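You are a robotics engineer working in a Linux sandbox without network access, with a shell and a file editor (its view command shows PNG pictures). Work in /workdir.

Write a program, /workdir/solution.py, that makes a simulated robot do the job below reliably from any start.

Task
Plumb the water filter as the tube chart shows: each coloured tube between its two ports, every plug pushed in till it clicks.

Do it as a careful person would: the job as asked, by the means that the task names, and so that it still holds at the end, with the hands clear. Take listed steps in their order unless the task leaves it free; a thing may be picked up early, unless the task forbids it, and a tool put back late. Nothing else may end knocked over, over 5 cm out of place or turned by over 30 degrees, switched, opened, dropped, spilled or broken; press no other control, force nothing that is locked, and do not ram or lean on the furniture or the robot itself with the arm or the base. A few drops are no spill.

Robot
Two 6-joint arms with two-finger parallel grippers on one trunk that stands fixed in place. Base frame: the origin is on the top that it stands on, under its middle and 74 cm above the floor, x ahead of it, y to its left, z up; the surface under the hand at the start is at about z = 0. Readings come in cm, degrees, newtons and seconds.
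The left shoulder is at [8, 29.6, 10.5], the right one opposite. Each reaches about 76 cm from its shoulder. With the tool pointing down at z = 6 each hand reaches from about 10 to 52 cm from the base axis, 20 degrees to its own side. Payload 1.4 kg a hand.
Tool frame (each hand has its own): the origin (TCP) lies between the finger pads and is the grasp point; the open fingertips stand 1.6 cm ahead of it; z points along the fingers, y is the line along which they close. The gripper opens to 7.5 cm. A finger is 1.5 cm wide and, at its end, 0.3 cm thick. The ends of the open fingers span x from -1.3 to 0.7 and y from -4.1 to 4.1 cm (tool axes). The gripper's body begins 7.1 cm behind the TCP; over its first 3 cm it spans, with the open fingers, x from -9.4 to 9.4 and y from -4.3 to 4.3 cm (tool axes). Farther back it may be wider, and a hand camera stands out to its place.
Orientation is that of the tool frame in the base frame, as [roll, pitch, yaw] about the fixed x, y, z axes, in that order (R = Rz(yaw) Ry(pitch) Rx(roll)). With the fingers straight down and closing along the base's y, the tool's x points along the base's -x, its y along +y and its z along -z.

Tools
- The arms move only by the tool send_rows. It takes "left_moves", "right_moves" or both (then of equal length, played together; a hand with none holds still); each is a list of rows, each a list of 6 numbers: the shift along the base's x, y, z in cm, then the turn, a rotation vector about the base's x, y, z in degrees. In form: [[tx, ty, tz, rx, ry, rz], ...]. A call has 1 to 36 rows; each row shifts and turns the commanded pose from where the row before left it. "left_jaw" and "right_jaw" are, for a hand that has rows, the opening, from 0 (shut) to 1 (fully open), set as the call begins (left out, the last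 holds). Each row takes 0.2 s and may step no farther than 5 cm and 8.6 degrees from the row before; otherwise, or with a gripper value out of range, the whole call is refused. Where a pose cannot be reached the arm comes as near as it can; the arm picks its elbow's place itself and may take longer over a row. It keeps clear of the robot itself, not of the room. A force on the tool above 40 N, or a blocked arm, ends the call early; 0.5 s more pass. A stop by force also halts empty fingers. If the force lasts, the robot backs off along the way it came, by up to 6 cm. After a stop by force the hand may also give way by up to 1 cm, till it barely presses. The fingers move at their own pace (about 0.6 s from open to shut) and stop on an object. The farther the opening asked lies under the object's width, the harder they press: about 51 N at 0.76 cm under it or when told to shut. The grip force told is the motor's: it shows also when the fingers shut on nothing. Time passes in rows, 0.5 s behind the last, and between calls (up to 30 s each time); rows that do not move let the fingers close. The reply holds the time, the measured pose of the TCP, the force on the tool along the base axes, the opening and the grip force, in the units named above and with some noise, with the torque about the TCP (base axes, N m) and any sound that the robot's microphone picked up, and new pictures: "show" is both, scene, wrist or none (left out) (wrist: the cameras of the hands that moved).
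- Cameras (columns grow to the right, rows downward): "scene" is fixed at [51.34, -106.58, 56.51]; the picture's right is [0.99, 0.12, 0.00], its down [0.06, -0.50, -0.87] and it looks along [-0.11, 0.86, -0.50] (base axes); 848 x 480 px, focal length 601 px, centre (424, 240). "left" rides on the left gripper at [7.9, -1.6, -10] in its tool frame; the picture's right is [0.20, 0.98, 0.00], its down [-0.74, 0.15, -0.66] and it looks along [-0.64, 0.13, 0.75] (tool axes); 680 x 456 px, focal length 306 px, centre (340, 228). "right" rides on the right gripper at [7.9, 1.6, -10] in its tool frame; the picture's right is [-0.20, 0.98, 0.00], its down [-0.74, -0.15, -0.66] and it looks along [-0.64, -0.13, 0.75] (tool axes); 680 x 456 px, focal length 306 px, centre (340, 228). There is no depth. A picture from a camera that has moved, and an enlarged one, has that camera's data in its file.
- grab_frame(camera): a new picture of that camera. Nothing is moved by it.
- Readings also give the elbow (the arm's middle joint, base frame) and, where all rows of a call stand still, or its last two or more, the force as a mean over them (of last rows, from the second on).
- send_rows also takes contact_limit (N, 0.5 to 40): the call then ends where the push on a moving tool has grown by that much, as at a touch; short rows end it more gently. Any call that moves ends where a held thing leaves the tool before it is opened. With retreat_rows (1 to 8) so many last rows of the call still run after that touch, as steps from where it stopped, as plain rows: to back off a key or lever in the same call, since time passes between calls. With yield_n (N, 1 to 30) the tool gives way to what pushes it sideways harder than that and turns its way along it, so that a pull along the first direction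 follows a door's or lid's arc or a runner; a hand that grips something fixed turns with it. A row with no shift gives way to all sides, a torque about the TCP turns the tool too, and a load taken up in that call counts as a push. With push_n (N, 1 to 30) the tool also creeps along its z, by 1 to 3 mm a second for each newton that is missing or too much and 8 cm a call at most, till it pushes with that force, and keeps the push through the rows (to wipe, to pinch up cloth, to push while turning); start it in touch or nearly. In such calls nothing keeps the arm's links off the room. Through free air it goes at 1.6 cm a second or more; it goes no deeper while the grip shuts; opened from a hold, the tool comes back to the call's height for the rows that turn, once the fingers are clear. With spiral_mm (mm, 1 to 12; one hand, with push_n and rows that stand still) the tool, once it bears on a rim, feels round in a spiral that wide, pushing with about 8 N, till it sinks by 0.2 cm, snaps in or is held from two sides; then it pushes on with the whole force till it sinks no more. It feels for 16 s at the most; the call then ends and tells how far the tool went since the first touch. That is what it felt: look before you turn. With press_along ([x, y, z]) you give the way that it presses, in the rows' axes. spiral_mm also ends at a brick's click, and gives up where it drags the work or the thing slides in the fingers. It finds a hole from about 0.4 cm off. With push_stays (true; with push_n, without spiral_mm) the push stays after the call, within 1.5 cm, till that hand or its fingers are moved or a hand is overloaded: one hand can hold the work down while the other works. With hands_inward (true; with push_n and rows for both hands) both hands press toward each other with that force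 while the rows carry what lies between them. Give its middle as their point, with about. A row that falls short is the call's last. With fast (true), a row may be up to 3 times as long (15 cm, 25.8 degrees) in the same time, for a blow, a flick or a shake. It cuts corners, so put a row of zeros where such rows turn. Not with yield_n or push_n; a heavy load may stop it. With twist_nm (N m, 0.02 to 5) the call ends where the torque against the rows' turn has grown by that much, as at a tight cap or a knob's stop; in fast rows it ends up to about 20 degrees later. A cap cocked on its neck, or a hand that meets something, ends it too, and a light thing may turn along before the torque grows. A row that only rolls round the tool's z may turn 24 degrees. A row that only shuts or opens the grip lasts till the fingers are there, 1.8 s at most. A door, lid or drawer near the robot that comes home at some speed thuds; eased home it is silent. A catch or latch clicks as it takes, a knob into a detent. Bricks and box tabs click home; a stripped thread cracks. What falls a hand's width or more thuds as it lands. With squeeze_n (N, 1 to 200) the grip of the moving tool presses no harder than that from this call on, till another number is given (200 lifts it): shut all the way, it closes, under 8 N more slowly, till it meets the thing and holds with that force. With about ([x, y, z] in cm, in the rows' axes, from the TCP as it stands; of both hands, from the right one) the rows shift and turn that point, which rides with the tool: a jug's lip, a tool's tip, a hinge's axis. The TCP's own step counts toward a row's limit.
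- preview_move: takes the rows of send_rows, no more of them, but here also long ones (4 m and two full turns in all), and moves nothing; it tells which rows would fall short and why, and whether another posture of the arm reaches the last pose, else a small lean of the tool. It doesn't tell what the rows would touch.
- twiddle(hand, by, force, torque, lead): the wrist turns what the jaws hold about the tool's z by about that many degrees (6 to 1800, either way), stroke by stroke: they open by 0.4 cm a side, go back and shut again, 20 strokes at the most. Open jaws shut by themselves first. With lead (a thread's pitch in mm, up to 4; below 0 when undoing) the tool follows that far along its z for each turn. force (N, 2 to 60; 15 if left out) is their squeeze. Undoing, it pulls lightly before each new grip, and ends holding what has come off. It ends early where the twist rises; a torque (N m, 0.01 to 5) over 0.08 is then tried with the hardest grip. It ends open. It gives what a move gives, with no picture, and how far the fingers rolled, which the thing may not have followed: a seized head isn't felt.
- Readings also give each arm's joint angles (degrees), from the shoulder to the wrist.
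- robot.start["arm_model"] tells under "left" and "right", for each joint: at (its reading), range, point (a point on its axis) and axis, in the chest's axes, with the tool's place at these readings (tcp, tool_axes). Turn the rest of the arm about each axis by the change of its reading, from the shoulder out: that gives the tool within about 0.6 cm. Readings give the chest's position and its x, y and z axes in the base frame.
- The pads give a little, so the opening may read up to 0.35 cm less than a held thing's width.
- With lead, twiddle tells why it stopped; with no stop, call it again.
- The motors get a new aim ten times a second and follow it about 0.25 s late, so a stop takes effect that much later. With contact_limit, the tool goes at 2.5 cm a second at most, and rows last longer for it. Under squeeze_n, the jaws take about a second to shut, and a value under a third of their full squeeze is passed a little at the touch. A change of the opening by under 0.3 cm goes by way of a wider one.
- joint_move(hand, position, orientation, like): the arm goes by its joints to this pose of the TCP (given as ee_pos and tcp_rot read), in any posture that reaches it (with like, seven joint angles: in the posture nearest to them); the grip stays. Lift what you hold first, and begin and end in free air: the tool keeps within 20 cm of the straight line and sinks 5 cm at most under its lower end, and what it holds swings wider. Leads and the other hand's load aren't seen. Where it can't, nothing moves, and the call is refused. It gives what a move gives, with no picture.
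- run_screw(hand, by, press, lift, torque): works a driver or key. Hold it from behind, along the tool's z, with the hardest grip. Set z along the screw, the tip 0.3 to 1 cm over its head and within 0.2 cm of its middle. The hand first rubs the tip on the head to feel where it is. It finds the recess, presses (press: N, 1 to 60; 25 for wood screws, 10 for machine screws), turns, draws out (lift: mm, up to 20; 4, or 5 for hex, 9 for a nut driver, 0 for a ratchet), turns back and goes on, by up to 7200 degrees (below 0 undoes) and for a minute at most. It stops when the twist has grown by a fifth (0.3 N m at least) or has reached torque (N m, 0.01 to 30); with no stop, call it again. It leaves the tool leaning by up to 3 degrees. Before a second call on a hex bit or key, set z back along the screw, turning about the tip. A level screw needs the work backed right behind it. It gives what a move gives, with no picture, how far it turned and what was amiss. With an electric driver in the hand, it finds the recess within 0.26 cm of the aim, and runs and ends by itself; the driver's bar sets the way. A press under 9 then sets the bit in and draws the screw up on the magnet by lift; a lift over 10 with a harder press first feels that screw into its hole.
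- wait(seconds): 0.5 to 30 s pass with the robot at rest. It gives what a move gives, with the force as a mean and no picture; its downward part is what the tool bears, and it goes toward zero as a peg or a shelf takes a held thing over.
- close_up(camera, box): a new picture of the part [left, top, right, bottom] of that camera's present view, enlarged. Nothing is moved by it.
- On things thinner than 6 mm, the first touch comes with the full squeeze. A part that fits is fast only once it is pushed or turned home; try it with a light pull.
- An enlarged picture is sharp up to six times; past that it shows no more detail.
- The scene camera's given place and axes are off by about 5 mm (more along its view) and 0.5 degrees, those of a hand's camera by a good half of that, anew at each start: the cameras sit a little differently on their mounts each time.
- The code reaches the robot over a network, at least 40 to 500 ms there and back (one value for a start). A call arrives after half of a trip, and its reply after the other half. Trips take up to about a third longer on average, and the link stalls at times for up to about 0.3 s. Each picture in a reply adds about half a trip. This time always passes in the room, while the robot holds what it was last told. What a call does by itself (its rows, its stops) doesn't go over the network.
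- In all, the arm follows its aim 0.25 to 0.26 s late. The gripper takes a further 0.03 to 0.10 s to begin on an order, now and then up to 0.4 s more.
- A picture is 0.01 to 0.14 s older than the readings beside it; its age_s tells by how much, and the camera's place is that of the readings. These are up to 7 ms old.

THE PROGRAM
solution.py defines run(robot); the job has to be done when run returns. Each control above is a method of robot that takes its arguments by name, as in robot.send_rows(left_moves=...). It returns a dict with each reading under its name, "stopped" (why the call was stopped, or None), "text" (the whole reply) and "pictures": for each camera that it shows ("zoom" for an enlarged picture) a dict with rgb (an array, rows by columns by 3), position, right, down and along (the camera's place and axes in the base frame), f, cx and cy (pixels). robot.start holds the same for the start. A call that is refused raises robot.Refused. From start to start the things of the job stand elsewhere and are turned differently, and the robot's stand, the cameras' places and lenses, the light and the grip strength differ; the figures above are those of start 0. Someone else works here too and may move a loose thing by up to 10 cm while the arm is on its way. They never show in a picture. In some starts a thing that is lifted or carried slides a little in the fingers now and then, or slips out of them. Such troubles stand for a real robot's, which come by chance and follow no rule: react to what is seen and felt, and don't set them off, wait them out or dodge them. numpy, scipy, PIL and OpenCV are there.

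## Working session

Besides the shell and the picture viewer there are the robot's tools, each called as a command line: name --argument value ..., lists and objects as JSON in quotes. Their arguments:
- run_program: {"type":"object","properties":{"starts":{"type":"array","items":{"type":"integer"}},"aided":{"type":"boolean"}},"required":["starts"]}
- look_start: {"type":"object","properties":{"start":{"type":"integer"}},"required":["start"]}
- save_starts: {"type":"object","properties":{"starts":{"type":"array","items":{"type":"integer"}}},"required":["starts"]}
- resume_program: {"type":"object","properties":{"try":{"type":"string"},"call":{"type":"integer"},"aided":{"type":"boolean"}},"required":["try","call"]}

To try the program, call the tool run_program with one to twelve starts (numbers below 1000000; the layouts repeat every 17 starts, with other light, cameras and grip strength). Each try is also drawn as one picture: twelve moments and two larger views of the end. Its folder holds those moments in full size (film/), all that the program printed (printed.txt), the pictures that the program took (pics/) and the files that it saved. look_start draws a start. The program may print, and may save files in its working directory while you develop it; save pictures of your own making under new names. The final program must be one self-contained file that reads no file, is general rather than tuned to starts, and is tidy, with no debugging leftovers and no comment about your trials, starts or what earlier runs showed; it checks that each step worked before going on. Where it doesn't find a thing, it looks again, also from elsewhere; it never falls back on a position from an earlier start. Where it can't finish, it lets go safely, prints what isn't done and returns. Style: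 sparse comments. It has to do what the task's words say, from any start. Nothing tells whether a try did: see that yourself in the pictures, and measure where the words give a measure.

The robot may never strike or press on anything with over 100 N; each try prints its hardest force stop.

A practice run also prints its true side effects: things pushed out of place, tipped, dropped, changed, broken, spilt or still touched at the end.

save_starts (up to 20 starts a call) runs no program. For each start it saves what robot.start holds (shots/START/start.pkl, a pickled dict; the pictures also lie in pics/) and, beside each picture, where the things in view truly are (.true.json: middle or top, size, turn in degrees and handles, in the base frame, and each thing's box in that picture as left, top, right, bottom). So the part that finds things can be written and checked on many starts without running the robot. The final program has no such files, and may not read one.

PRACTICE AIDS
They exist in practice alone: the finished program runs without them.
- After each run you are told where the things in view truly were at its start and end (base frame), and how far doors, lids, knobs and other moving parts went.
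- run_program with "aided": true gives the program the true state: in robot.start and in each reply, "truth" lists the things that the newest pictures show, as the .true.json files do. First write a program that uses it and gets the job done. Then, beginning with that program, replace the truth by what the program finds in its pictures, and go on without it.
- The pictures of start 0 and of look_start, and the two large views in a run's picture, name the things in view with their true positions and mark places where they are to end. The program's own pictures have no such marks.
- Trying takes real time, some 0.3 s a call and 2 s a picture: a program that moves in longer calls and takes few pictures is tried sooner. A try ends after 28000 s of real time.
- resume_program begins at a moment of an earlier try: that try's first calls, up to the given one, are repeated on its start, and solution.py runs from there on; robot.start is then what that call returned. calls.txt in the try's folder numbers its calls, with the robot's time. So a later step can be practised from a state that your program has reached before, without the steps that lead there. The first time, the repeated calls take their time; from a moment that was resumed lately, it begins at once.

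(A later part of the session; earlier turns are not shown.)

```bash
cd /workdir; cat parts/p5*.py; cat parts/p2*.py | sed -n 1,140p
```

```text
# Hue and its tolerance, least saturation, and the chroma from which on a colour counts a little and fully
HUES = {'red': (3, 20, 0.25, 0.2, 0.6), 'orange': (25, 18, 0.45, 0.27, 0.65), 'yellow': (51, 22, 0.2, 0.18, 0.7),
        'green': (130, 55, 0.1, 0.05, 0.32), 'blue': (224, 22, 0.25, 0.1, 0.5)}
COLOURS = [*HUES, 'black']
RING = heading(np.arange(0, 360, 45.))[:, :2]
BALL = unit(np.stack(grid(*[[-1, -0.4, 0.4, 1]] * 3), 1))


def ramp(value, low, high):
    return np.clip((value - low) / (high - low), 0, 1)


def plate_colour(views, board):
    rim = [(x, y, 0.5) for x in np.linspace(-12, 12, 13) for y in (-20, 20)]
    rim = apply(board, rim + [(x, y, 0.5) for x in (-12.1, 12.1) for y in np.linspace(-20, 20, 13)])
    seen = np.concatenate([view.sample(view.pixels(), view.project(rim)[None])[0] for view in views])
    seen = seen[np.isfinite(seen).all(1)]
    return np.median(seen[seen.sum(1) >= np.median(seen.sum(1))], 0)


def tint(view, colour, white):
    """The view's picture in four layers: how much each pixel looks like a colour, and its balanced rgb."""
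    rgb = cv2.GaussianBlur(view.rgb.astype(np.float32), (0, 0), np.clip(view.f / 700, 0.6, 2)) / np.float32(white)
    hue, saturation, value = cv2.split(cv2.cvtColor(rgb, cv2.COLOR_RGB2HSV))
    if colour == 'black':
        like = np.clip(1.15 - np.hypot(saturation / 0.42, np.maximum(value - 0.4, 0) / 0.45), 0, 1)
    else:
        middle, tolerance, pale, weak, full = HUES[colour]
        like = (ramp(abs(wrap(hue - middle)), tolerance, 0.4 * tolerance) * ramp(saturation, pale, pale + 0.18)
                * ramp(saturation * value, weak, full))
    layers = np.dstack([like, rgb]).astype(np.float32)
    layers[view.hidden > 0] = np.nan
    return layers


def plug_outline(eye, middle, axis):
    """Points on the outlines of plugs as seen from an eye, their outward normals and their weights."""
    toward = eye - middle
    height = (toward * axis).sum(-1, keepdims=True)
    radial = toward - height * axis
    far = norm(radial)[:, None]
    u, v = unit(radial)[:, None], np.cross(axis, unit(radial))[:, None]
    graze = np.arccos(PLUG_RADIUS / np.maximum(far, PLUG_RADIUS))
    side_on = far / norm(toward)[:, None]
    flank = np.tile(np.r_[np.linspace(-0.95, 0.95, 5), -1.72], (len(middle), 2))
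    arc = np.linspace(-0.85, 0.85, 8)
    facing, behind = graze * arc, np.pi + (np.pi - graze) * arc
    phi = np.c_[graze * np.repeat([-1, 1], 6), np.where(height > PLUG_FRONT, behind, facing),
                np.where(height < -PLUG_FRONT, behind, facing)]
    along = np.c_[flank, np.full_like(facing, PLUG_FRONT), np.full_like(facing, -PLUG_FRONT - 0.03)]
    radius = np.where(along < -1.5, 0.46, PLUG_RADIUS)
    out = np.cos(phi)[..., None] * u + np.sin(phi)[..., None] * v
    points = middle[:, None] + along[..., None] * axis[:, None] + radius[..., None] * out
    tangent = np.cross(axis[:, None], out)
    tangent[:, :12] = axis[:, None]
    normal = unit(np.cross(tangent, points - eye))
    normal *= np.sign((normal * (points - middle[:, None])).sum(-1, keepdims=True))
    weight = np.ones_like(phi)
    weight[:, :12] = np.where(flank < -1.5, ramp(side_on, 0.72, 0.85), side_on)
    weight[:, 20:] = 1 - ramp(side_on, 0.25, 0.5) * np.maximum(abs(np.sin(phi[:, 20:])) < 0.7, ramp(side_on, 0.6, 0.8))
    return points, normal, weight


def plug_match(shots, middle, axis, blur):
    """How well plugs at these poses fit each of the tinted views (about 1 at best)."""
    scores = []
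    for view, layers in shots:
        eye = view.camera[:3, 3]
        points, normal, weight = plug_outline(eye, middle, axis)
        pixel = norm(middle.mean(0) - eye) / view.f
        edge = 0
        for depth in (max(blur, 1.6 * pixel), max(0.4 * blur, 0.8 * pixel)):
            inner, outer = (view.sample_at(layers, points + k * depth * normal) for k in (-1, 1))
            step = np.minimum(abs(inner - outer)[..., 1:].max(-1) / 0.25, 1)
            edge = edge + np.nan_to_num(0.35 * (inner - outer)[..., 0] + 0.15 * step * (0.3 + 0.7 * inner[..., 0]), nan=0.1)
        spine = middle[:, None] + np.array([-3.2, -2.6, -2.0, -1.0, 0, 0.8, 1.9, 2.35])[:, None] * axis[:, None]
        seen = view.sample_at(layers, spine)
        like, stem = np.nan_to_num(seen[..., 0], nan=0.4), seen[:, 6:, 1:]
        grey = np.nan_to_num(ramp(np.ptp(stem, axis=2), 0.16, 0.06) * ramp(stem.mean(2), 0.4, 0.6), nan=0.3)
        side_on = ramp(norm(np.cross(unit(eye - middle), axis)), 0.3, 0.6)
        scores.append(0.7 * (edge * weight).sum(1) / weight.sum(1) + 0.1 * like[:, 3:6].mean(1)
                      + 0.12 * side_on * (like[:, :3].mean(1) + (grey - like[:, 6:]).mean(1)))
    return np.array(scores)


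def held_match(shots, middle, axis, blur):
    """The like for a plug seen from behind, by the edges of its neck, its shoulder and its front."""
    (view, layers), eye = shots[0], shots[0][0].camera[:3, 3]
    along, radius = np.repeat([[PLUG_REAR, -PLUG_FRONT, PLUG_FRONT], [0.46, PLUG_RADIUS, PLUG_RADIUS]], 24, 1)
    phi = np.radians(np.arange(72) * 15.)[:, None]
    across = unit(np.cross(axis, view.camera[:3, 1]))[:, None]
    out = np.cos(phi) * across + np.sin(phi) * np.cross(axis[:, None], across)
    points = middle[:, None] + along[:, None] * axis[:, None] + radius[:, None] * out
    facing = (unit(eye - points) * out).sum(-1)
    neck, shoulder, front = np.split(facing, 3, 1)
    rim = np.c_[0 * neck, ramp(shoulder, 0.02, -0.02), ramp(front, -0.02, 0.02)]
    weight = rim + 0.6 * np.c_[np.ones_like(neck), ramp(shoulder, 0.03, 0.1), 0 * front]
    inner, outer = (view.sample(layers, view.project(points + k * 0.55 * blur * out)) for k in (-1, 1))
    step = np.sqrt(np.minimum(abs(inner - outer)[..., 1:].max(-1) / 0.25, 1))
    edge = np.nan_to_num(weight * (step - 0.25) - 0.5 * rim * outer[..., 0])
    return (edge.sum(1) / 36 + 0.3 * np.nan_to_num(inner[:, 24:48, 0]).mean(1))[None]


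def fit_plug(shots, middle, axis, spread, frame=np.eye(3), match=plug_match, pull=0.0, count=200):
    """The best plug near a guess, within a spread of shifts and turns in a frame; and its match in each view."""
    rng = np.random.default_rng(1)
    mean, cover = np.zeros(6), np.eye(6)

    def placed(v):
        return middle + (v * spread)[:, :3] @ frame.T, turn((v * spread)[:, 3:] @ frame.T) @ axis

    for blur in (0.35, 0.25, 0.2, 0.15, 0.12, 0.1, 0.08, 0.07, 0.06):
        v = rng.multivariate_normal(mean, cover, count)
        score = match(shots, *placed(v), blur).mean(0) - pull * (v * v).sum(1)
        elite = v[np.argsort(-score)[:12 + count // 20]]
        mean, cover = elite.mean(0), 0.15 * cover + 1.2 * (elite - mean).T @ (elite - mean) / len(elite)
    middle, axis = placed(mean[None])
    return middle[0], axis[0], match(shots, middle, axis, 0.25 if match is plug_match else 0.08)[:, 0]


def held_plug(shot, tool, grip):
    """How a plug sits in the fingers (middle and axis in the tool's axes), and how well that matches."""
    R = tool[:3, :3]
    frame = R @ np.stack([np.cross([0, 1, 0], grip[1]), [0, 1, 0], grip[1]], 1)
    middle, axis, match = fit_plug([shot], apply(tool, grip[0]), R @ grip[1], [0.18, 0.04, 0.03, 1.0, 3.5, 0], frame,
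                                   held_match, 0.01, 1000)
    return (apply(inverse(tool), middle), axis @ R), match[0]


def likeness_at(shots, points):
    """Each view's likeness at the points (rows, columns, 3); nan where it doesn't see them."""
    return np.array([view.sample_at(layers[..., 0], points) for view, layers in shots])


def average(values, axis=0):
    return np.nansum(values, axis) / (np.isfinite(values).sum(axis) + 0.1)


def plug_spots(shots, points, count, combine):
    """Those of the points (rows, columns, 3) where the colour is as thick as a plug and no thicker."""
    points = points[combine(likeness_at(shots, points)) > 0.35]
    points = points[::1 + len(points) // 30000]
    if not len(points):
        return []
    thick = []
    for view, layers in shots:
        uv, scale = view.project(points), view.f / norm(points - view.camera[:3, 3])[:, None, None]
        core, around = (view.sample(layers[..., 0], uv[:, None] + r * scale * RING) for r in (0.55, 1.5))
        thick.append(np.sort(core, 1)[:, :4].mean(1) + 0 * core.sum(1) - np.sort(np.nan_to_num(around, nan=0.4), 1)[:, :5].mean(1))
    thick, spots = combine(np.array(thick) + 0 * likeness_at(shots, points[None])[:, 0]), []
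    while len(spots) < count and thick.max() > 0.12:
        spots.append(points[thick.argmax()])
        thick[norm(points - spots[-1]) < 1.2] = 0
    return spots


def distinct(found, least):
    plugs = []
    for middle, axis, score in sorted(found, key=lambda plug: -plug[2]):
        if score > least and all(1.3 < norm(middle - other[0]) < 20 and score > 0.7 * other[2] for other in plugs):
            plugs.append((middle, axis, score))
    return plugs[:2]


def table_grid(centre, reach, step, height):
    x, y = np.meshgrid(*[np.arange(-reach, reach, step)] * 2, indexing='ij')
    return np.stack([x + centre[0], y + centre[1], np.full_like(x, height)], -1)


def lying_plugs(shots, centre, reach, least=0.45):
    """The one or two plugs that lie on the table, as (middle, axis, match)."""
    found = []
    for spot in plug_spots(shots, table_grid(centre, reach, 0.3, PLUG_RADIUS), 6, average):
        near = sorted((s for s in shots if s[0].sees(spot)), key=lambda s: norm(s[0].camera[:3, 3] - spot))[:3]
        if near:
            yaw, along = grid(np.arange(0, 360, 12.), [-0.7, 0, 0.7])
            middles = spot + along[:, None] * heading(yaw)
            k = plug_match(near, middles, heading(yaw), 0.35).mean(0).argmax()
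            middle, axis, match = fit_plug(near, middles[k], heading(yaw[k]), [0.3, 0.3, 0, 0, 0, 8])
            found.append((middle, axis, match.mean()))
    return distinct(found, least)


def raised_plugs(shots, room, centre, reach, hanging):
    """The loose plugs near a point, in any pose, that two views or more show."""
    space = np.concatenate([table_grid(centre, reach, 0.35, z) for z in np.arange(0.75, 10.5, 0.35)])
    found, rng = [], np.random.default_rng(2)

    def fits(middles, axes):
        inside = room.firm_distance(middles[:, None] + np.array([-1, 0.8, 2.2])[:, None] * axes[:, None]) - [0.4, 0.4, -0.2]
        return np.minimum(inside.min(1), 0) + 0.1 * hanging * (-axes[:, 2] - 1) - 0.3 * np.maximum(middles[:, 2] - 9.5, 0)

    for spot in plug_spots(shots, space, 6, lambda v: np.sort(np.nan_to_num(v, nan=0.3), 0)[-2:][0]):
        axes = unit(rng.normal(size=(900, 3)) - hanging * UP)
        middles = spot + rng.uniform(-1, 1, (900, 1)) * axes
        k = (plug_match(shots, middles, axes, 0.35).mean(0) + 0.5 * fits(middles, axes)).argmax()
        middle, axis, match = fit_plug(shots, middles[k], axes[k], [0.3, 0.3, 0.3, 8, 8, 8])
        found.append((middle, axis, np.sort(match)[-2:][0] + 0.5 * fits(middle[None], axis[None])[0]))
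    return distinct(found, 0.33)


def tube_trace(shots, plugs):
    """Points, a centimetre or so apart, on the lying tube that starts at these plugs."""
    points = table_grid(plugs[0][0], 22, 0.25, TUBE_RADIUS + 0.1)
    like = average(likeness_at(shots, points)).astype(np.float32)
    ridge = like - cv2.morphologyEx(like, cv2.MORPH_OPEN, np.ones((11, 11))) > 0.3
    parts = ndimage.label(ndimage.binary_dilation(ridge, iterations=2))[0]
    own = parts[np.min([norm(points - middle + 2 * axis) for middle, axis, _ in plugs], 0) < 1]
    points = points[ridge & np.isin(parts, own[own > 0])]
    return points[np.unique(np.round(points / 1.2), axis=0, return_index=True)[1]]


def chart_points(u, w):
    lean = np.radians(CHART_LEAN)
    return np.stack([w * np.sin(lean), u, 0.2 + w * np.cos(lean)], -1)


def read_chart(views, board, white):
    """The chart's pose and the two ports that it gives each colour; or None."""
    dots = chart_points(0.78 * PORT_XYZ[:, 1], 0.69 * PORT_XYZ[:, 0] + 18.06)
    patch = chart_points(*(0.4 * np.r_[[[0, 0]], RING[::2]]).T) - chart_points(*np.zeros(2))
    spots = (dots[:, None] + patch).reshape(-1, 3)
    views = [view for view in views if apply(inverse(board), view.camera[:3, 3])[0] < 15]
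    shots = [[(view, tint(view, colour, white)[..., :1].copy()) for view in views] for colour in COLOURS]

    def colours(places):
        points = apply(board @ pose(turn(places[:, 2:] * UP), places * [1, 1, 0]), spots)
        seen = np.array([average(likeness_at(s, points)) for s in shots])
        return seen.reshape(len(COLOURS), len(places), 12, -1).mean(3)

    def score(places):
        like = colours(places)
        return like.max(0).mean(1) + np.sort(like, 2)[..., -2:].mean((0, 2))

    places = np.stack(grid(np.arange(12, 28, 0.8), np.arange(-15, 15, 0.8), np.arange(-15, 16, 3.)), 1)
    for size in (1, 0.4):
        places = places[score(places).argmax()] + size * np.stack(grid(*[np.linspace(-1, 1, 7)] * 3), 1) * [0.6, 0.6, 2]
    best = places[score(places).argmax()]
    like = colours(best[None])[:, 0]
    ports = {colour: np.flatnonzero(like.argmax(0) == k) for k, colour in enumerate(COLOURS)}
    if like.max(0).min() < 0.3 or any(len(pair) != 2 for pair in ports.values()):
        return None
    return board @ flat_pose(*best), ports


def filter_view(view, room):
    """A copy of a view that knows what the filter covers, with the plugs that are in place hidden."""
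    view, eye = copy.copy(view), view.camera[:3, 3]
    view.hidden, view.depth = view.hidden.copy(), np.full(view.hidden.shape, 999, np.float32)
    balls = np.concatenate([np.c_[np.linspace(row[:3], row[3:6], 12), np.full(12, row[6] - 0.1)] for row in room.filter_rods()])
    for ball in balls[np.argsort(-norm(balls[:, :3] - eye))]:
        if (ball[:3] - eye) @ view.camera[:3, 2] > 2 * ball[3]:
            hull = cv2.convexHull(view.project(ball[:3] + ball[3] * BALL).astype(np.int32))
            cv2.fillConvexPoly(view.depth, hull, float(norm(ball[:3] - eye)))
    for k in room.plugged:
        seat = apply(room.cal.board, PORT_XYZ[k])
        view.hide(np.r_[seat + 0.5 * UP + 0.95 * BALL, seat + 2.4 * UP + 0.9 * BALL])
    return view


def table_view(view, room):
    """A copy of a view with the filter, the chart and the robot hidden."""
    view = copy.copy(view)
    view.hidden = view.hidden.copy()
    view.hide(apply(room.cal.board, np.stack(grid([-12.5, 12.5], [-20.5, 20.5], [0, 0.5]), 1)))
    for row in np.concatenate([room.filter_rods(), room.robot]):
        view.hide(np.maximum(np.r_[row[:3] + row[6] * BALL, row[3:6] + row[6] * BALL], [-99, -99, 0]))
    if room.chart is not None:
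        face = chart_points(*grid([-CHART_HALF, CHART_HALF], np.linspace(0, CHART_HEIGHT, 9)))
        view.hide(apply(room.chart, face), 2)
    return view


class View:
    """A picture, with the pose of its camera."""

    def __init__(self, picture, camera, q=None, gap=None):
        self.rgb = picture['rgb']
        self.f, self.centre = picture['f'], np.array([picture['cx'], picture['cy']])
        self.size = np.array(self.rgb.shape[1::-1])
        self.camera, self.q, self.gap = camera, q, gap
        self.hidden = np.zeros(self.rgb.shape[:2], np.uint8)
        self.depth = None  # how far off the known things are that each pixel shows

    def project(self, points, camera=None):
        local = apply(inverse(self.camera if camera is None else camera), points)
        return self.centre + self.f * local[..., :2] / np.maximum(local[..., 2:], 1e-2)

    def ray(self, uv):
        d = (np.asarray(uv, float) - self.centre) / self.f
        return unit(np.concatenate([d, np.ones_like(d[..., :1])], -1) @ self.camera[:3, :3].T)

    def sample(self, image, uv, outside=np.nan):
        """Values of an image of this view at the pixels uv (rows, columns, 2)."""
        uv = np.clip(uv, -1e4, 1e4).astype(np.float32) - 0.5
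        return cv2.remap(image, uv[..., 0], uv[..., 1], cv2.INTER_LINEAR, borderValue=(outside,) * 4)

    def sample_at(self, image, points):
        """The like at points in space; nan where they lie behind a known thing."""
        uv = self.project(points)
        values = self.sample(image, uv)
        if self.depth is not None:
            values[self.sample(self.depth, uv, 999) < norm(points - self.camera[:3, 3])] = np.nan
        return values

    def sees(self, points):
        uv = np.floor(np.clip(self.project(points), -1e4, 1e4)).astype(int)
        inside = ((uv >= 1) & (uv < self.size - 1)).all(-1)
        uv = np.clip(uv, 0, self.size - 1)
        return inside & (self.hidden[uv[..., 1], uv[..., 0]] == 0)

    def hide(self, points, pad=0):
        """Marks the convex hull of these points as out of sight."""
        local = apply(inverse(self.camera), points)
        if (local[:, 2] > 1).sum() > 2:
            hull = cv2.convexHull(np.clip(self.project(points[local[:, 2] > 1]), -2e4, 2e4).astype(np.int32))
            cv2.fillConvexPoly(self.hidden, hull, 1)
            if pad >= 1:
                cv2.polylines(self.hidden, [hull], True, 1, int(2 * pad))

    def on_level(self, uv, height):
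        ray, eye = self.ray(uv), self.camera[:3, 3]
        return eye + ray * (height - eye[2]) / ray[..., 2:]

    def pixels(self):
        """The picture in floats, nan where it is hidden."""
        image = self.rgb.astype(np.float32)
        image[self.hidden > 0] = np.nan
        return image


def disc(inner, outer, step):
    n = int(1 / step) + 1
    r = np.hypot(*np.mgrid[-n:n + 1, -n:n + 1]) * step
    k = np.clip((outer - r) / step + 0.5, 0, 1) * (np.clip((r - inner) / step + 0.5, 0, 1) if inner else 1)
    return (k / k.sum()).astype(np.float32)


def port_likeness(grey, step):
    """How much each place of a top view looks like a dark hole in an even collar; and the contrast."""
    known, grey = np.isfinite(grey).astype(np.float32), np.nan_to_num(grey)

    def stats(kernel):
        mean = cv2.filter2D(grey, -1, kernel)
        return mean, np.sqrt(np.maximum(cv2.filter2D(grey * grey, -1, kernel) - mean ** 2, 0))

    collar, collar_spread = stats(disc(0.42, 0.8, step))
    contrast = collar - cv2.filter2D(grey, -1, disc(0, 0.3, step))
    score = contrast / (collar_spread + 0.5 * stats(disc(0, 0.22, step))[1] + 0.06 * collar + 1)
    return score * (cv2.filter2D(known, -1, disc(0, 0.8, step)) > 0.999), contrast


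def port_candidates(view, frame, half):
    step = 0.08
    x, y = np.meshgrid(np.arange(-half[0], half[0], step), np.arange(-half[1], half[1], step), indexing='ij')
    points = apply(frame, np.stack([x, y, np.full_like(x, PORT_TOP)], -1))
    score = port_likeness(view.sample(view.pixels().mean(2), view.project(points)), step)[0]
    peaks = np.argwhere((score == cv2.dilate(score, np.ones((13, 13)))) & (score > 1.0))
    peaks = peaks[np.argsort(-score[tuple(peaks.T)])[:24]]
    return points[tuple(peaks.T)], score[tuple(peaks.T)]


def locate_ports(view, ports, reach):
    """Indices and pixels of the ports that are seen within `reach` of where they should be."""
    step, grey = 0.025, view.pixels().mean(2)
    m = int(reach / step)
    n = m + 42
    x, y = np.mgrid[-n:n + 1, -n:n + 1] * step
    found, pixels = [], []
    for i in np.flatnonzero(view.sees(ports)):
        if angle(view.camera[:3, 3] - ports[i], UP) > 62:
            continue
        patch = view.sample(grey, view.project(ports[i] + np.stack([x, y, 0 * x], -1)))
        score, contrast = (a[n - m:n + m + 1, n - m:n + m + 1] for a in port_likeness(patch, step))
        if score.max() < 1.2:
            continue
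        a, b = np.unravel_index((contrast * (score > 0.6 * score.max())).argmax(), score.shape)
        if 0 < a < 2 * m and 0 < b < 2 * m:
            offset = [peak_offset(contrast[a - 1:a + 2, b]) + a - m, peak_offset(contrast[a, b - 1:b + 2]) + b - m, 0]
            found.append(i)
            pixels.append(view.project(ports[i] + step * np.array(offset)))
    return np.array(found, int), np.array(pixels).reshape(-1, 2)


def peak_offset(three):
    a, b, c = three
    return np.clip(0.5 * (a - c) / np.minimum(a - 2 * b + c, -1e-9), -1, 1)


def resect(view, points, pixels, shift, tilt):
    """The camera pose that shows points at pixels, near the view's own; and each point's error."""
    weight = 0.2 / np.repeat([shift, tilt], 3)

    def errors(v):
        return np.r_[(view.project(points, view.camera @ nudge(v)) - pixels).ravel() * 306 / view.f, v * weight]

    fit = least_squares(errors, np.zeros(6), loss='soft_l1', f_scale=0.5)
    return view.camera @ nudge(fit.x), norm(fit.fun[:-6].reshape(-1, 2))


def find_board(view, near=None):
    """The filter's pose as this view shows it, with the ports seen and their pixels; or None."""
    frame, half = (flat_pose(38, -22, 0), (34, 40)) if near is None else (near, (24, 32))
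    points, score = port_candidates(view, frame, half)
    if len(points) < 4:
        return None
    seen, model = points[:, 0] + 1j * points[:, 1], PORT_XYZ[:, 0] + 1j * PORT_XYZ[:, 1]
    a, b, i, j = grid(*map(np.arange, (len(seen), len(seen), 12, 12)))
    a, b, i, j = (k[(a < b) & (i != j) & (b < 12)] for k in (a, b, i, j))
    scale = (seen[a] - seen[b]) / (model[i] - model[j])
    keep = (abs(abs(scale) - 1) < 0.15) & (scale.real > 0) & (abs(model[i] - model[j]) > 6)
    scale, origin = scale[keep], (seen[a] - scale * model[i])[keep]
    miss = abs((origin[:, None] + scale[:, None] * model)[:, :, None] - seen)
```

```bash
cd /workdir; cat parts/p6*.py
```

```text
SLANT, PLUMB = np.float64(-45), np.float64(90)
OPEN, NARROW, LIFT = 3.4, 2.7, 12.0
FIRST, SECOND = (3.5, 3.9), (1.5, 3.0)  # how far over and behind its port a first and a second plug arrive
ON_CREST, HANGING = 8.6, 5.25  # the heights at which the free plug of a half plugged tube rests
STEM, CATCH = PLUG_TIP - PLUG_FRONT, 1.05  # the stem's length, and how deep it goes before the click
FINGERTIPS = np.array([(x, y, 1.6) for x in (0.55, -0.3) for y in (-0.85, 0.85)])
BEARINGS = np.arange(0, 360, 10.)


def usual_grip(theta):
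    """A plug's middle and axis in the tool's axes; one that can be pushed in is held by its rear."""
    t = np.radians(theta)
    axis, pad = np.stack([np.sin(t), 0 * t, np.cos(t)], -1), np.array([0.05, 0, 1.0])
    return pad + ((abs(theta) < 55) * (1.3 - axis @ pad))[..., None] * axis, axis


def slant_of(grip):
    return np.degrees(np.arctan2(grip[1][..., 0], grip[1][..., 2]))


def grip_of(tool, middle, axis):
    """How the fingers hold a plug that they have closed on."""
    return apply(inverse(tool), middle) * [1, 0, 1], unit(axis @ tool[:3, :3] * [1, 0, 1])


def holding(grip, middle, axis, closing):
    """Tool poses that bring a held plug to a place, with the fingers closing along a direction."""
    R = tool_axes(axis, closing, slant_of(grip))
    return pose(R, middle - (R @ grip[0][..., None])[..., 0])


def spun(axis, theta, spin):
    """The line of closing that is level, with the fingers pointing down, when spin is 0."""
    across = unit(np.cross(axis, UP) + [1e-6, 0, 0]) * np.sign(theta)[..., None]
    spin = np.radians(spin)[..., None]
    return np.cos(spin) * across + np.sin(spin) * np.cross(axis, across)


def grasps(middle, axis, theta, spin=0.0):
    T = holding(usual_grip(theta), middle, axis, spun(axis, theta, spin))
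    return shifted(T, np.maximum(0.1 - apply(T, FINGERTIPS)[..., 2].min(-1), 0)[..., None] * UP)


def drawn_back(T, axis, back, up):
    """The tool moved away from a plug, across its axis."""
    return shifted(T, np.asarray(back)[..., None] * np.cross(axis, T[..., :3, 1]) + np.asarray(up)[..., None] * UP)


def u_line(middle, axis, side, length, sag=0.0):
    """Points along a tube in its rest shape, from one plug's tip round to the other's."""
    back = np.array([-PLUG_TIP, 2, length / 2, length - 2, length, length - 2, length / 2, 2, -PLUG_TIP])
    across = U_WIDTH * np.array([0, 0, 0, 0, 0.5, 1, 1, 1, 1])
    droop = sag * np.array([0, 0, 0.08, 0.2, 0.3, 0.42, 0.65, 0.9, 1.1]) * length
    level = norm(axis[..., None, :2])
    return (middle[..., None, :] - (back + 0.3 * droop * level)[..., None] * axis[..., None, :]
            + across[:, None] * side[..., None, :] - (droop * level)[..., None] * UP)


def densify(line, parts=3):
    steps = np.arange((line.shape[-2] - 1) * parts + 1) / parts
    return np.maximum(1 - abs(steps[:, None] - np.arange(line.shape[-2])), 0) @ line


def plug_rod(middle, axis):
    return rods([middle + 0.9 * axis, middle - 0.8 * axis], PLUG_RADIUS)


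def arch_rods(a, b, axis, length):
    """The space in and under a tube from an upright plug at a to a plug at b, whose end makes the last two rods."""
    span = (b - a) * [1, 1, 0]
    rise = np.sqrt(max(length ** 2 - 0.2 * norm(span) ** 2, 16))
    level = np.array([[0.4], [0.6], [0.82], [1]])
    lean = -axis * [1, 1, 0] * 0.25 / max(norm(axis[:2]), 0.25)
    middle = (a + b) / 2 + rise * (level * UP + level ** 1.3 * lean)
    half = np.array([[0.44], [0.36], [0.22], [0.02]]) * span + np.array([[0.3], [0.6], [1.1], [0.4]]) * unit(span)
    return np.concatenate([rods([a, *(middle - half), *(middle + half)[::-1]], 0.7),
                           np.c_[middle - half, middle + half, np.full(4, 0.3)][:3],
                           rods([middle[0] + half[0], b], 0.5), plug_rod(b, axis)])


def ease(room, poses, gap, ignore=(), enough=36, bonus=0.0):
    """How comfortable each sequence of tool poses is: about 1 at best, below -5 if it is not possible.

    The most promising ones are tried till enough are found.
    """
    q = room.cal.reading(poses)
    limber = np.minimum(joint_room(q).min(-1) - 4, 12) / 20
    order = np.argsort(-limber - bonus)
    order, rated = order[limber[order] > 0][:300], np.full(len(q), -9.0)
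    for part in np.array_split(order, 1 + len(order) // 20):
        firm, soft = room.clearances(q[part].reshape(-1, 6), gap, ignore).reshape(q[part].shape[:2] + (2,)).min(1).T
        rated[part] = np.where(firm < -0.25, -9, limber[part] + 1.5 * np.minimum(firm, 0.2) + 0.3 * np.minimum(soft, 0.6)
                               + 0.4 * np.minimum(soft + 0.6, 0))
        if (rated > 0).sum() >= enough:
            break
    return rated + bonus


def port_ease(room, port, grip, colour, hover):
    """The ease of pushing a held plug into a port and leaving it, for each bearing."""
    seated = holding(grip, port + PLUG_FRONT * UP, -UP, room.across(BEARINGS))
    poses = [seated, *(drawn_back(seated, -UP, *step) for step in ((0, hover[0] + STEM), (hover[1], hover[0] + STEM), (4, 1)))]
    return ease(room, np.stack(poses, 1), 2.2, (colour,))


def way_out(room, T, axis, gap):
    """Poses by which the hand draws back from a standing plug till it is clear of the tubes."""
    back, up = grid([4., 5.5, 7, 9], [0.5, 2, 4.5])
    part = np.array([0.3, 0.6, 1])
    poses = drawn_back(T, axis, back[:, None] * part, up[:, None] * part ** 2)
    q = room.cal.reading(poses)
    free = room.clearances(q.reshape(-1, 6), gap).reshape(-1, 3, 2)
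    rated = (3 * np.minimum(free[..., 0].min(1), 0.2) + np.minimum(free[:, -1].min(1), 1.2) - 0.05 * np.hypot(back, up)
             + 0.5 * np.minimum(joint_room(q).min(1) - 3, 0))
    return poses[rated.argmax()]


def lift_of(plug):
    return max(PORT_TOP + PLUG_TIP + SECOND[0] - plug[0][2], 0.8) * UP


def second_grasp(room, colour, seat, plug, length, ends):
    """The best way to take a hanging plug to a port, whose ease is given for each slant.

    Gives its rating, the slant and spin of the grasp, and the bearing at the port.
    """
    room = copy.copy(room)
    room.tubes = {**room.tubes, colour: np.r_[arch_rods(seat, *plug[:2], length)[:-2], plug_rod(seat, -UP)]}
    theta, spin = grid(list(ends), BEARINGS)
    T = grasps(plug[0], plug[1], theta, spin)
    twist = angle(T[:, None, :3, 1] * [1, 1, 0], room.across(BEARINGS))
    then = np.array([ends[t] for t in theta]) - (twist / 90) ** 2
    poses = [T, drawn_back(T, plug[1], 2.5, 0.3), drawn_back(T, plug[1], 5, 1), shifted(T, lift_of(plug))]
    rated = ease(room, np.stack(poses, 1), OPEN, enough=40, bonus=then.max(1) - abs(theta + 36) / 100)
    k = rated.argmax()
    return rated[k], theta[k], spin[k], BEARINGS[then[k].argmax()]


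def end_ease(room, port, colour):
    return {theta: port_ease(room, port, usual_grip(theta), colour, SECOND) for theta in np.arange(-45, -14, 5.)}


def rest_places(room, seat, away):
    """Where the free plug may come to rest beside a seated one: on a cartridge's crest, or hanging lower."""
    x, y, _ = apply(inverse(room.cal.board), seat + 4.3 * away)
    crest = CARTRIDGES[abs(CARTRIDGES - y).argmin()]
    off = abs(y - crest) if abs(x) < 6.8 else 9
    places = [(x, y, ON_CREST)] * int(off < 1.2) + [(x, y + max(3 - off, 0) * np.sign(y - crest), HANGING)] * int(off > 0.5)
    return apply(room.cal.board, places)


def first_ports(room, colour, ports, length):
    """For either side (along the tool's y) that the other plug may be on: a rating, a port and a bearing."""
    places = apply(room.cal.board, PORT_XYZ[ports])
    ends, best = [end_ease(room, place, colour) for place in places], {}
    for k in (0, 1):
        seat, first = places[k] + PLUG_FRONT * UP, port_ease(room, places[k], usual_grip(SLANT), colour, FIRST)
        for side in (1, -1):
            away = side * room.across(BEARINGS)
            crowd = room.tube_distance(densify(u_line(seat, -UP, away, length)), (colour,)).min(1)
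            rated = first + 0.3 * np.minimum(crowd - 2, 0) - (angle(away, places[1 - k] - places[k]) / 80) ** 2
            rests = [rest_places(room, seat, direction) for direction in away]
            promise = rated + 0.2 * np.array([rest[:, 2].mean() for rest in rests])
            for j in [j for j in np.argsort(-promise)[:3] if rated[j] > -2]:
                axis = unit(-UP - 0.15 * away[j])
                then = [max(second_grasp(room, colour, seat, (rest, axis), length, ends[1 - k])[0], -3) for rest in rests[j]]
                best[side] = max(best.get(side, (-9,)), (rated[j] + np.mean(then), ports[k], BEARINGS[j]))
    return best


def pick_ways(T, lift):
    return np.stack([T, shifted(T, 5 * UP), shifted(T, lift * UP)], -3)


def finger_room(plug, closing, others):
    """The opening and the sideways shift that keep the fingers off other plugs."""
    sides = np.full(2, (OPEN if abs(closing[2]) < 0.2 else NARROW) / 2)
    for other in others:
        offset = other[0] - plug[0]
        if abs(offset @ plug[1]) < 2.6:
            k = int(offset @ closing > 0)
            sides[k] = np.clip(abs(offset @ closing) / 2 - 0.15, 0.85, sides[k])
    return sides.sum(), (sides[1] - sides[0]) / 2 * closing


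def places_to_lay(room, colour, length, side, start, theta):
    """Free places (midway between the plugs), directions, tool poses and ratings for a tube to be picked at a slant."""
    x, y, yaw = grid(np.arange(-20, 75, 2.5), np.arange(-90, 35, 2.5), np.arange(0, 360, 10.))
    centre = np.stack([x, y, np.full_like(x, PLUG_RADIUS)], 1)
    keep = np.maximum(room.overhang(centre), room.overhang(centre - length * heading(yaw)) - 3) < 0
    keep[keep] = np.repeat(room.firm_distance(centre[::36], True) > 4, 36)[keep]
    centre, yaw = centre[keep], yaw[keep]
    for swing in (10, -10):
        middle = centre - side * U_WIDTH / 2 * heading(yaw + 90)
        q = room.cal.reading(pick_ways(grasps(middle, heading(yaw + swing), theta), 9))
        keep = (joint_room(q).min(1) > 6) & ((theta == SLANT) | (abs(q[:, 0, 5]) < 70))
        centre, yaw, middle = centre[keep], yaw[keep], middle[keep]
    line = densify(u_line(middle, heading(yaw), side * heading(yaw + 90), length), 2)
    firm = room.firm_distance(line, True).min(1)
    rated = 0.3 * (np.minimum(np.minimum(firm, room.tube_distance(line, (colour,)).min(1) + 0.5), 3.5) - 3.5)
    rated -= (norm(centre - start) + norm(centre - room.cal.board[:3, 3])) / 150
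    picks = np.concatenate([pick_ways(grasps(middle, heading(yaw + swing), theta), 9)[:, ::2] for swing in (10, -10)], 1)
    return [values[firm > 1.5] for values in (centre, yaw, picks, rated - (theta != SLANT))]


def lay_way(room, colour, grip, places):
    """The rating and the tool pose for laying down a tube; its other plug is on the grip's side grip[2]."""
    centre, yaw, picks, rated = (np.repeat(values, 3, 0) for values in places)
    theta, axis = slant_of(grip), heading(yaw)
    closing = spun(axis, theta, np.tile([0., -20, 20], len(places[0])))
    dip = np.radians(max(-SLANT - abs(theta), 0) if theta < 0 else max(60 - theta, 0))
    T = holding(grip, centre - grip[2] * U_WIDTH / 2 * spun(axis, theta, 0.0) + (0.15 + PLUG_TIP * np.sin(dip)) * UP,
                np.cos(dip) * axis - np.sin(dip) * UP, closing)
    T = shifted(T, np.maximum(0.25 - apply(T, FINGERTIPS)[..., 2].min(-1), 0)[:, None] * UP)
    ways, rated = pick_ways(T, LIFT), rated - 0.8 * abs(closing[:, 2])
    keep = joint_room(room.cal.reading(ways)).min(1) > 4
    if not keep.any():
        return -9, None
    rated = ease(room, np.concatenate([ways[keep], picks[keep]], 1), 2.6, (colour,), 12, rated[keep])
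    return rated.max(), T[keep][rated.argmax()]


def pick_options(room, colour, plugs):
    """Ways to take a plug of a free tube: rating, side of the other plug, plug, slant, spin and the other plugs."""
    options = []
    for plug in plugs:
        others = [other for other in plugs if other is not plug] or [(room.tubes[colour][:, :3].mean(0),)]
        for low, high in ((60, 95), (100, 115), (120, 135), (-130, -100), (-95, -75), (-70, -15), (SLANT, SLANT)):
            theta, spin = grid(np.arange(low, high + 1, 5.), np.arange(-180, 180, 7.5))
            T = grasps(plug[0], plug[1], theta, spin)
            askew = abs(T[:, 2, 1]) + np.maximum(T[:, 2, 2] + 0.3, 0)
            bonus = -2 * askew - abs(abs(theta) - 90) / 150 + 0.1 * min(plug[2] - 0.6, 0)
            rated = ease(room, pick_ways(T, 9)[askew < 0.7], NARROW, (colour,), 5, bonus[askew < 0.7])
            if rated.size and rated.max() > -5:
                k = np.flatnonzero(askew < 0.7)[rated.argmax()]
                options.append((rated.max(), np.sign(T[k, :3, 1] @ (others[0][0] - plug[0])), plug, theta[k], spin[k], others))
    return sorted(options, key=lambda option: -option[0])


def turning_pick(room, colour, options, places):
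    """The best of these ways to take a tube that lets it be laid at one of the places; or None."""
    best, choice = -5, None
    for option in options:
        if option[0] + 0.5 > best:
            rating = option[0] + lay_way(room, colour, (*usual_grip(option[3]), option[1]), places)[0]
            best, choice = (rating, option) if rating > best else (best, choice)
    return choice


def vantage(room, now, gap, points, slopes, distances, apart=(), ignore=(), wide=False):
    """A posture near `now` from which the hand's camera sees these points, and not as the eyes `apart` do.

    With wide, they may lie toward a side of the picture.
    """
    bearing, slope, distance = grid(np.arange(0, 360, 15.), slopes, distances)
    toward = -(np.sin(np.radians(slope))[:, None] * heading(bearing) + np.cos(np.radians(slope))[:, None] * UP)
    eyes = points.mean(0) - distance[:, None] * toward
    sight = points[:, None, None] + np.arange(1.5, 18)[:, None] * unit(eyes - points[:, None])[:, :, None]
    cost = 200 * ramp(room.distance(sight, ignore).min(2), 0.6, 0).mean(0) + 3 * (distance - min(distances))
    for eye in apart:
        cost += 8 * np.maximum(55 - angle(toward, points.mean(0) - eye), 0)
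    k, roll, aside = grid(np.arange(len(eyes)), np.arange(0, 360, 20.), [0, -0.5, 0.5] if wide else [0])
    R = turn(toward[k] * roll[:, None]) @ turn_onto(unit([0, -0.36, 1] + aside[:, None] * [1, 0.1, 0]), toward[k])
    q = room.cal.reading(pose(R, eyes[k]) @ inverse(room.cal.mount))
    order = np.flatnonzero(joint_room(q) > 6)
    order = order[np.argsort((cost[k] + norm((q - now) * [1.5, 1, 1, 1, 1, 0.7]))[order])][:1500]
    for part in np.array_split(order, 1 + len(order) // 30):
        good = room.clearance(q[part], gap) > 2
        if good.any():
            return q[part[good.argmax()]]
    raise Setback('there is no place to look from')
```

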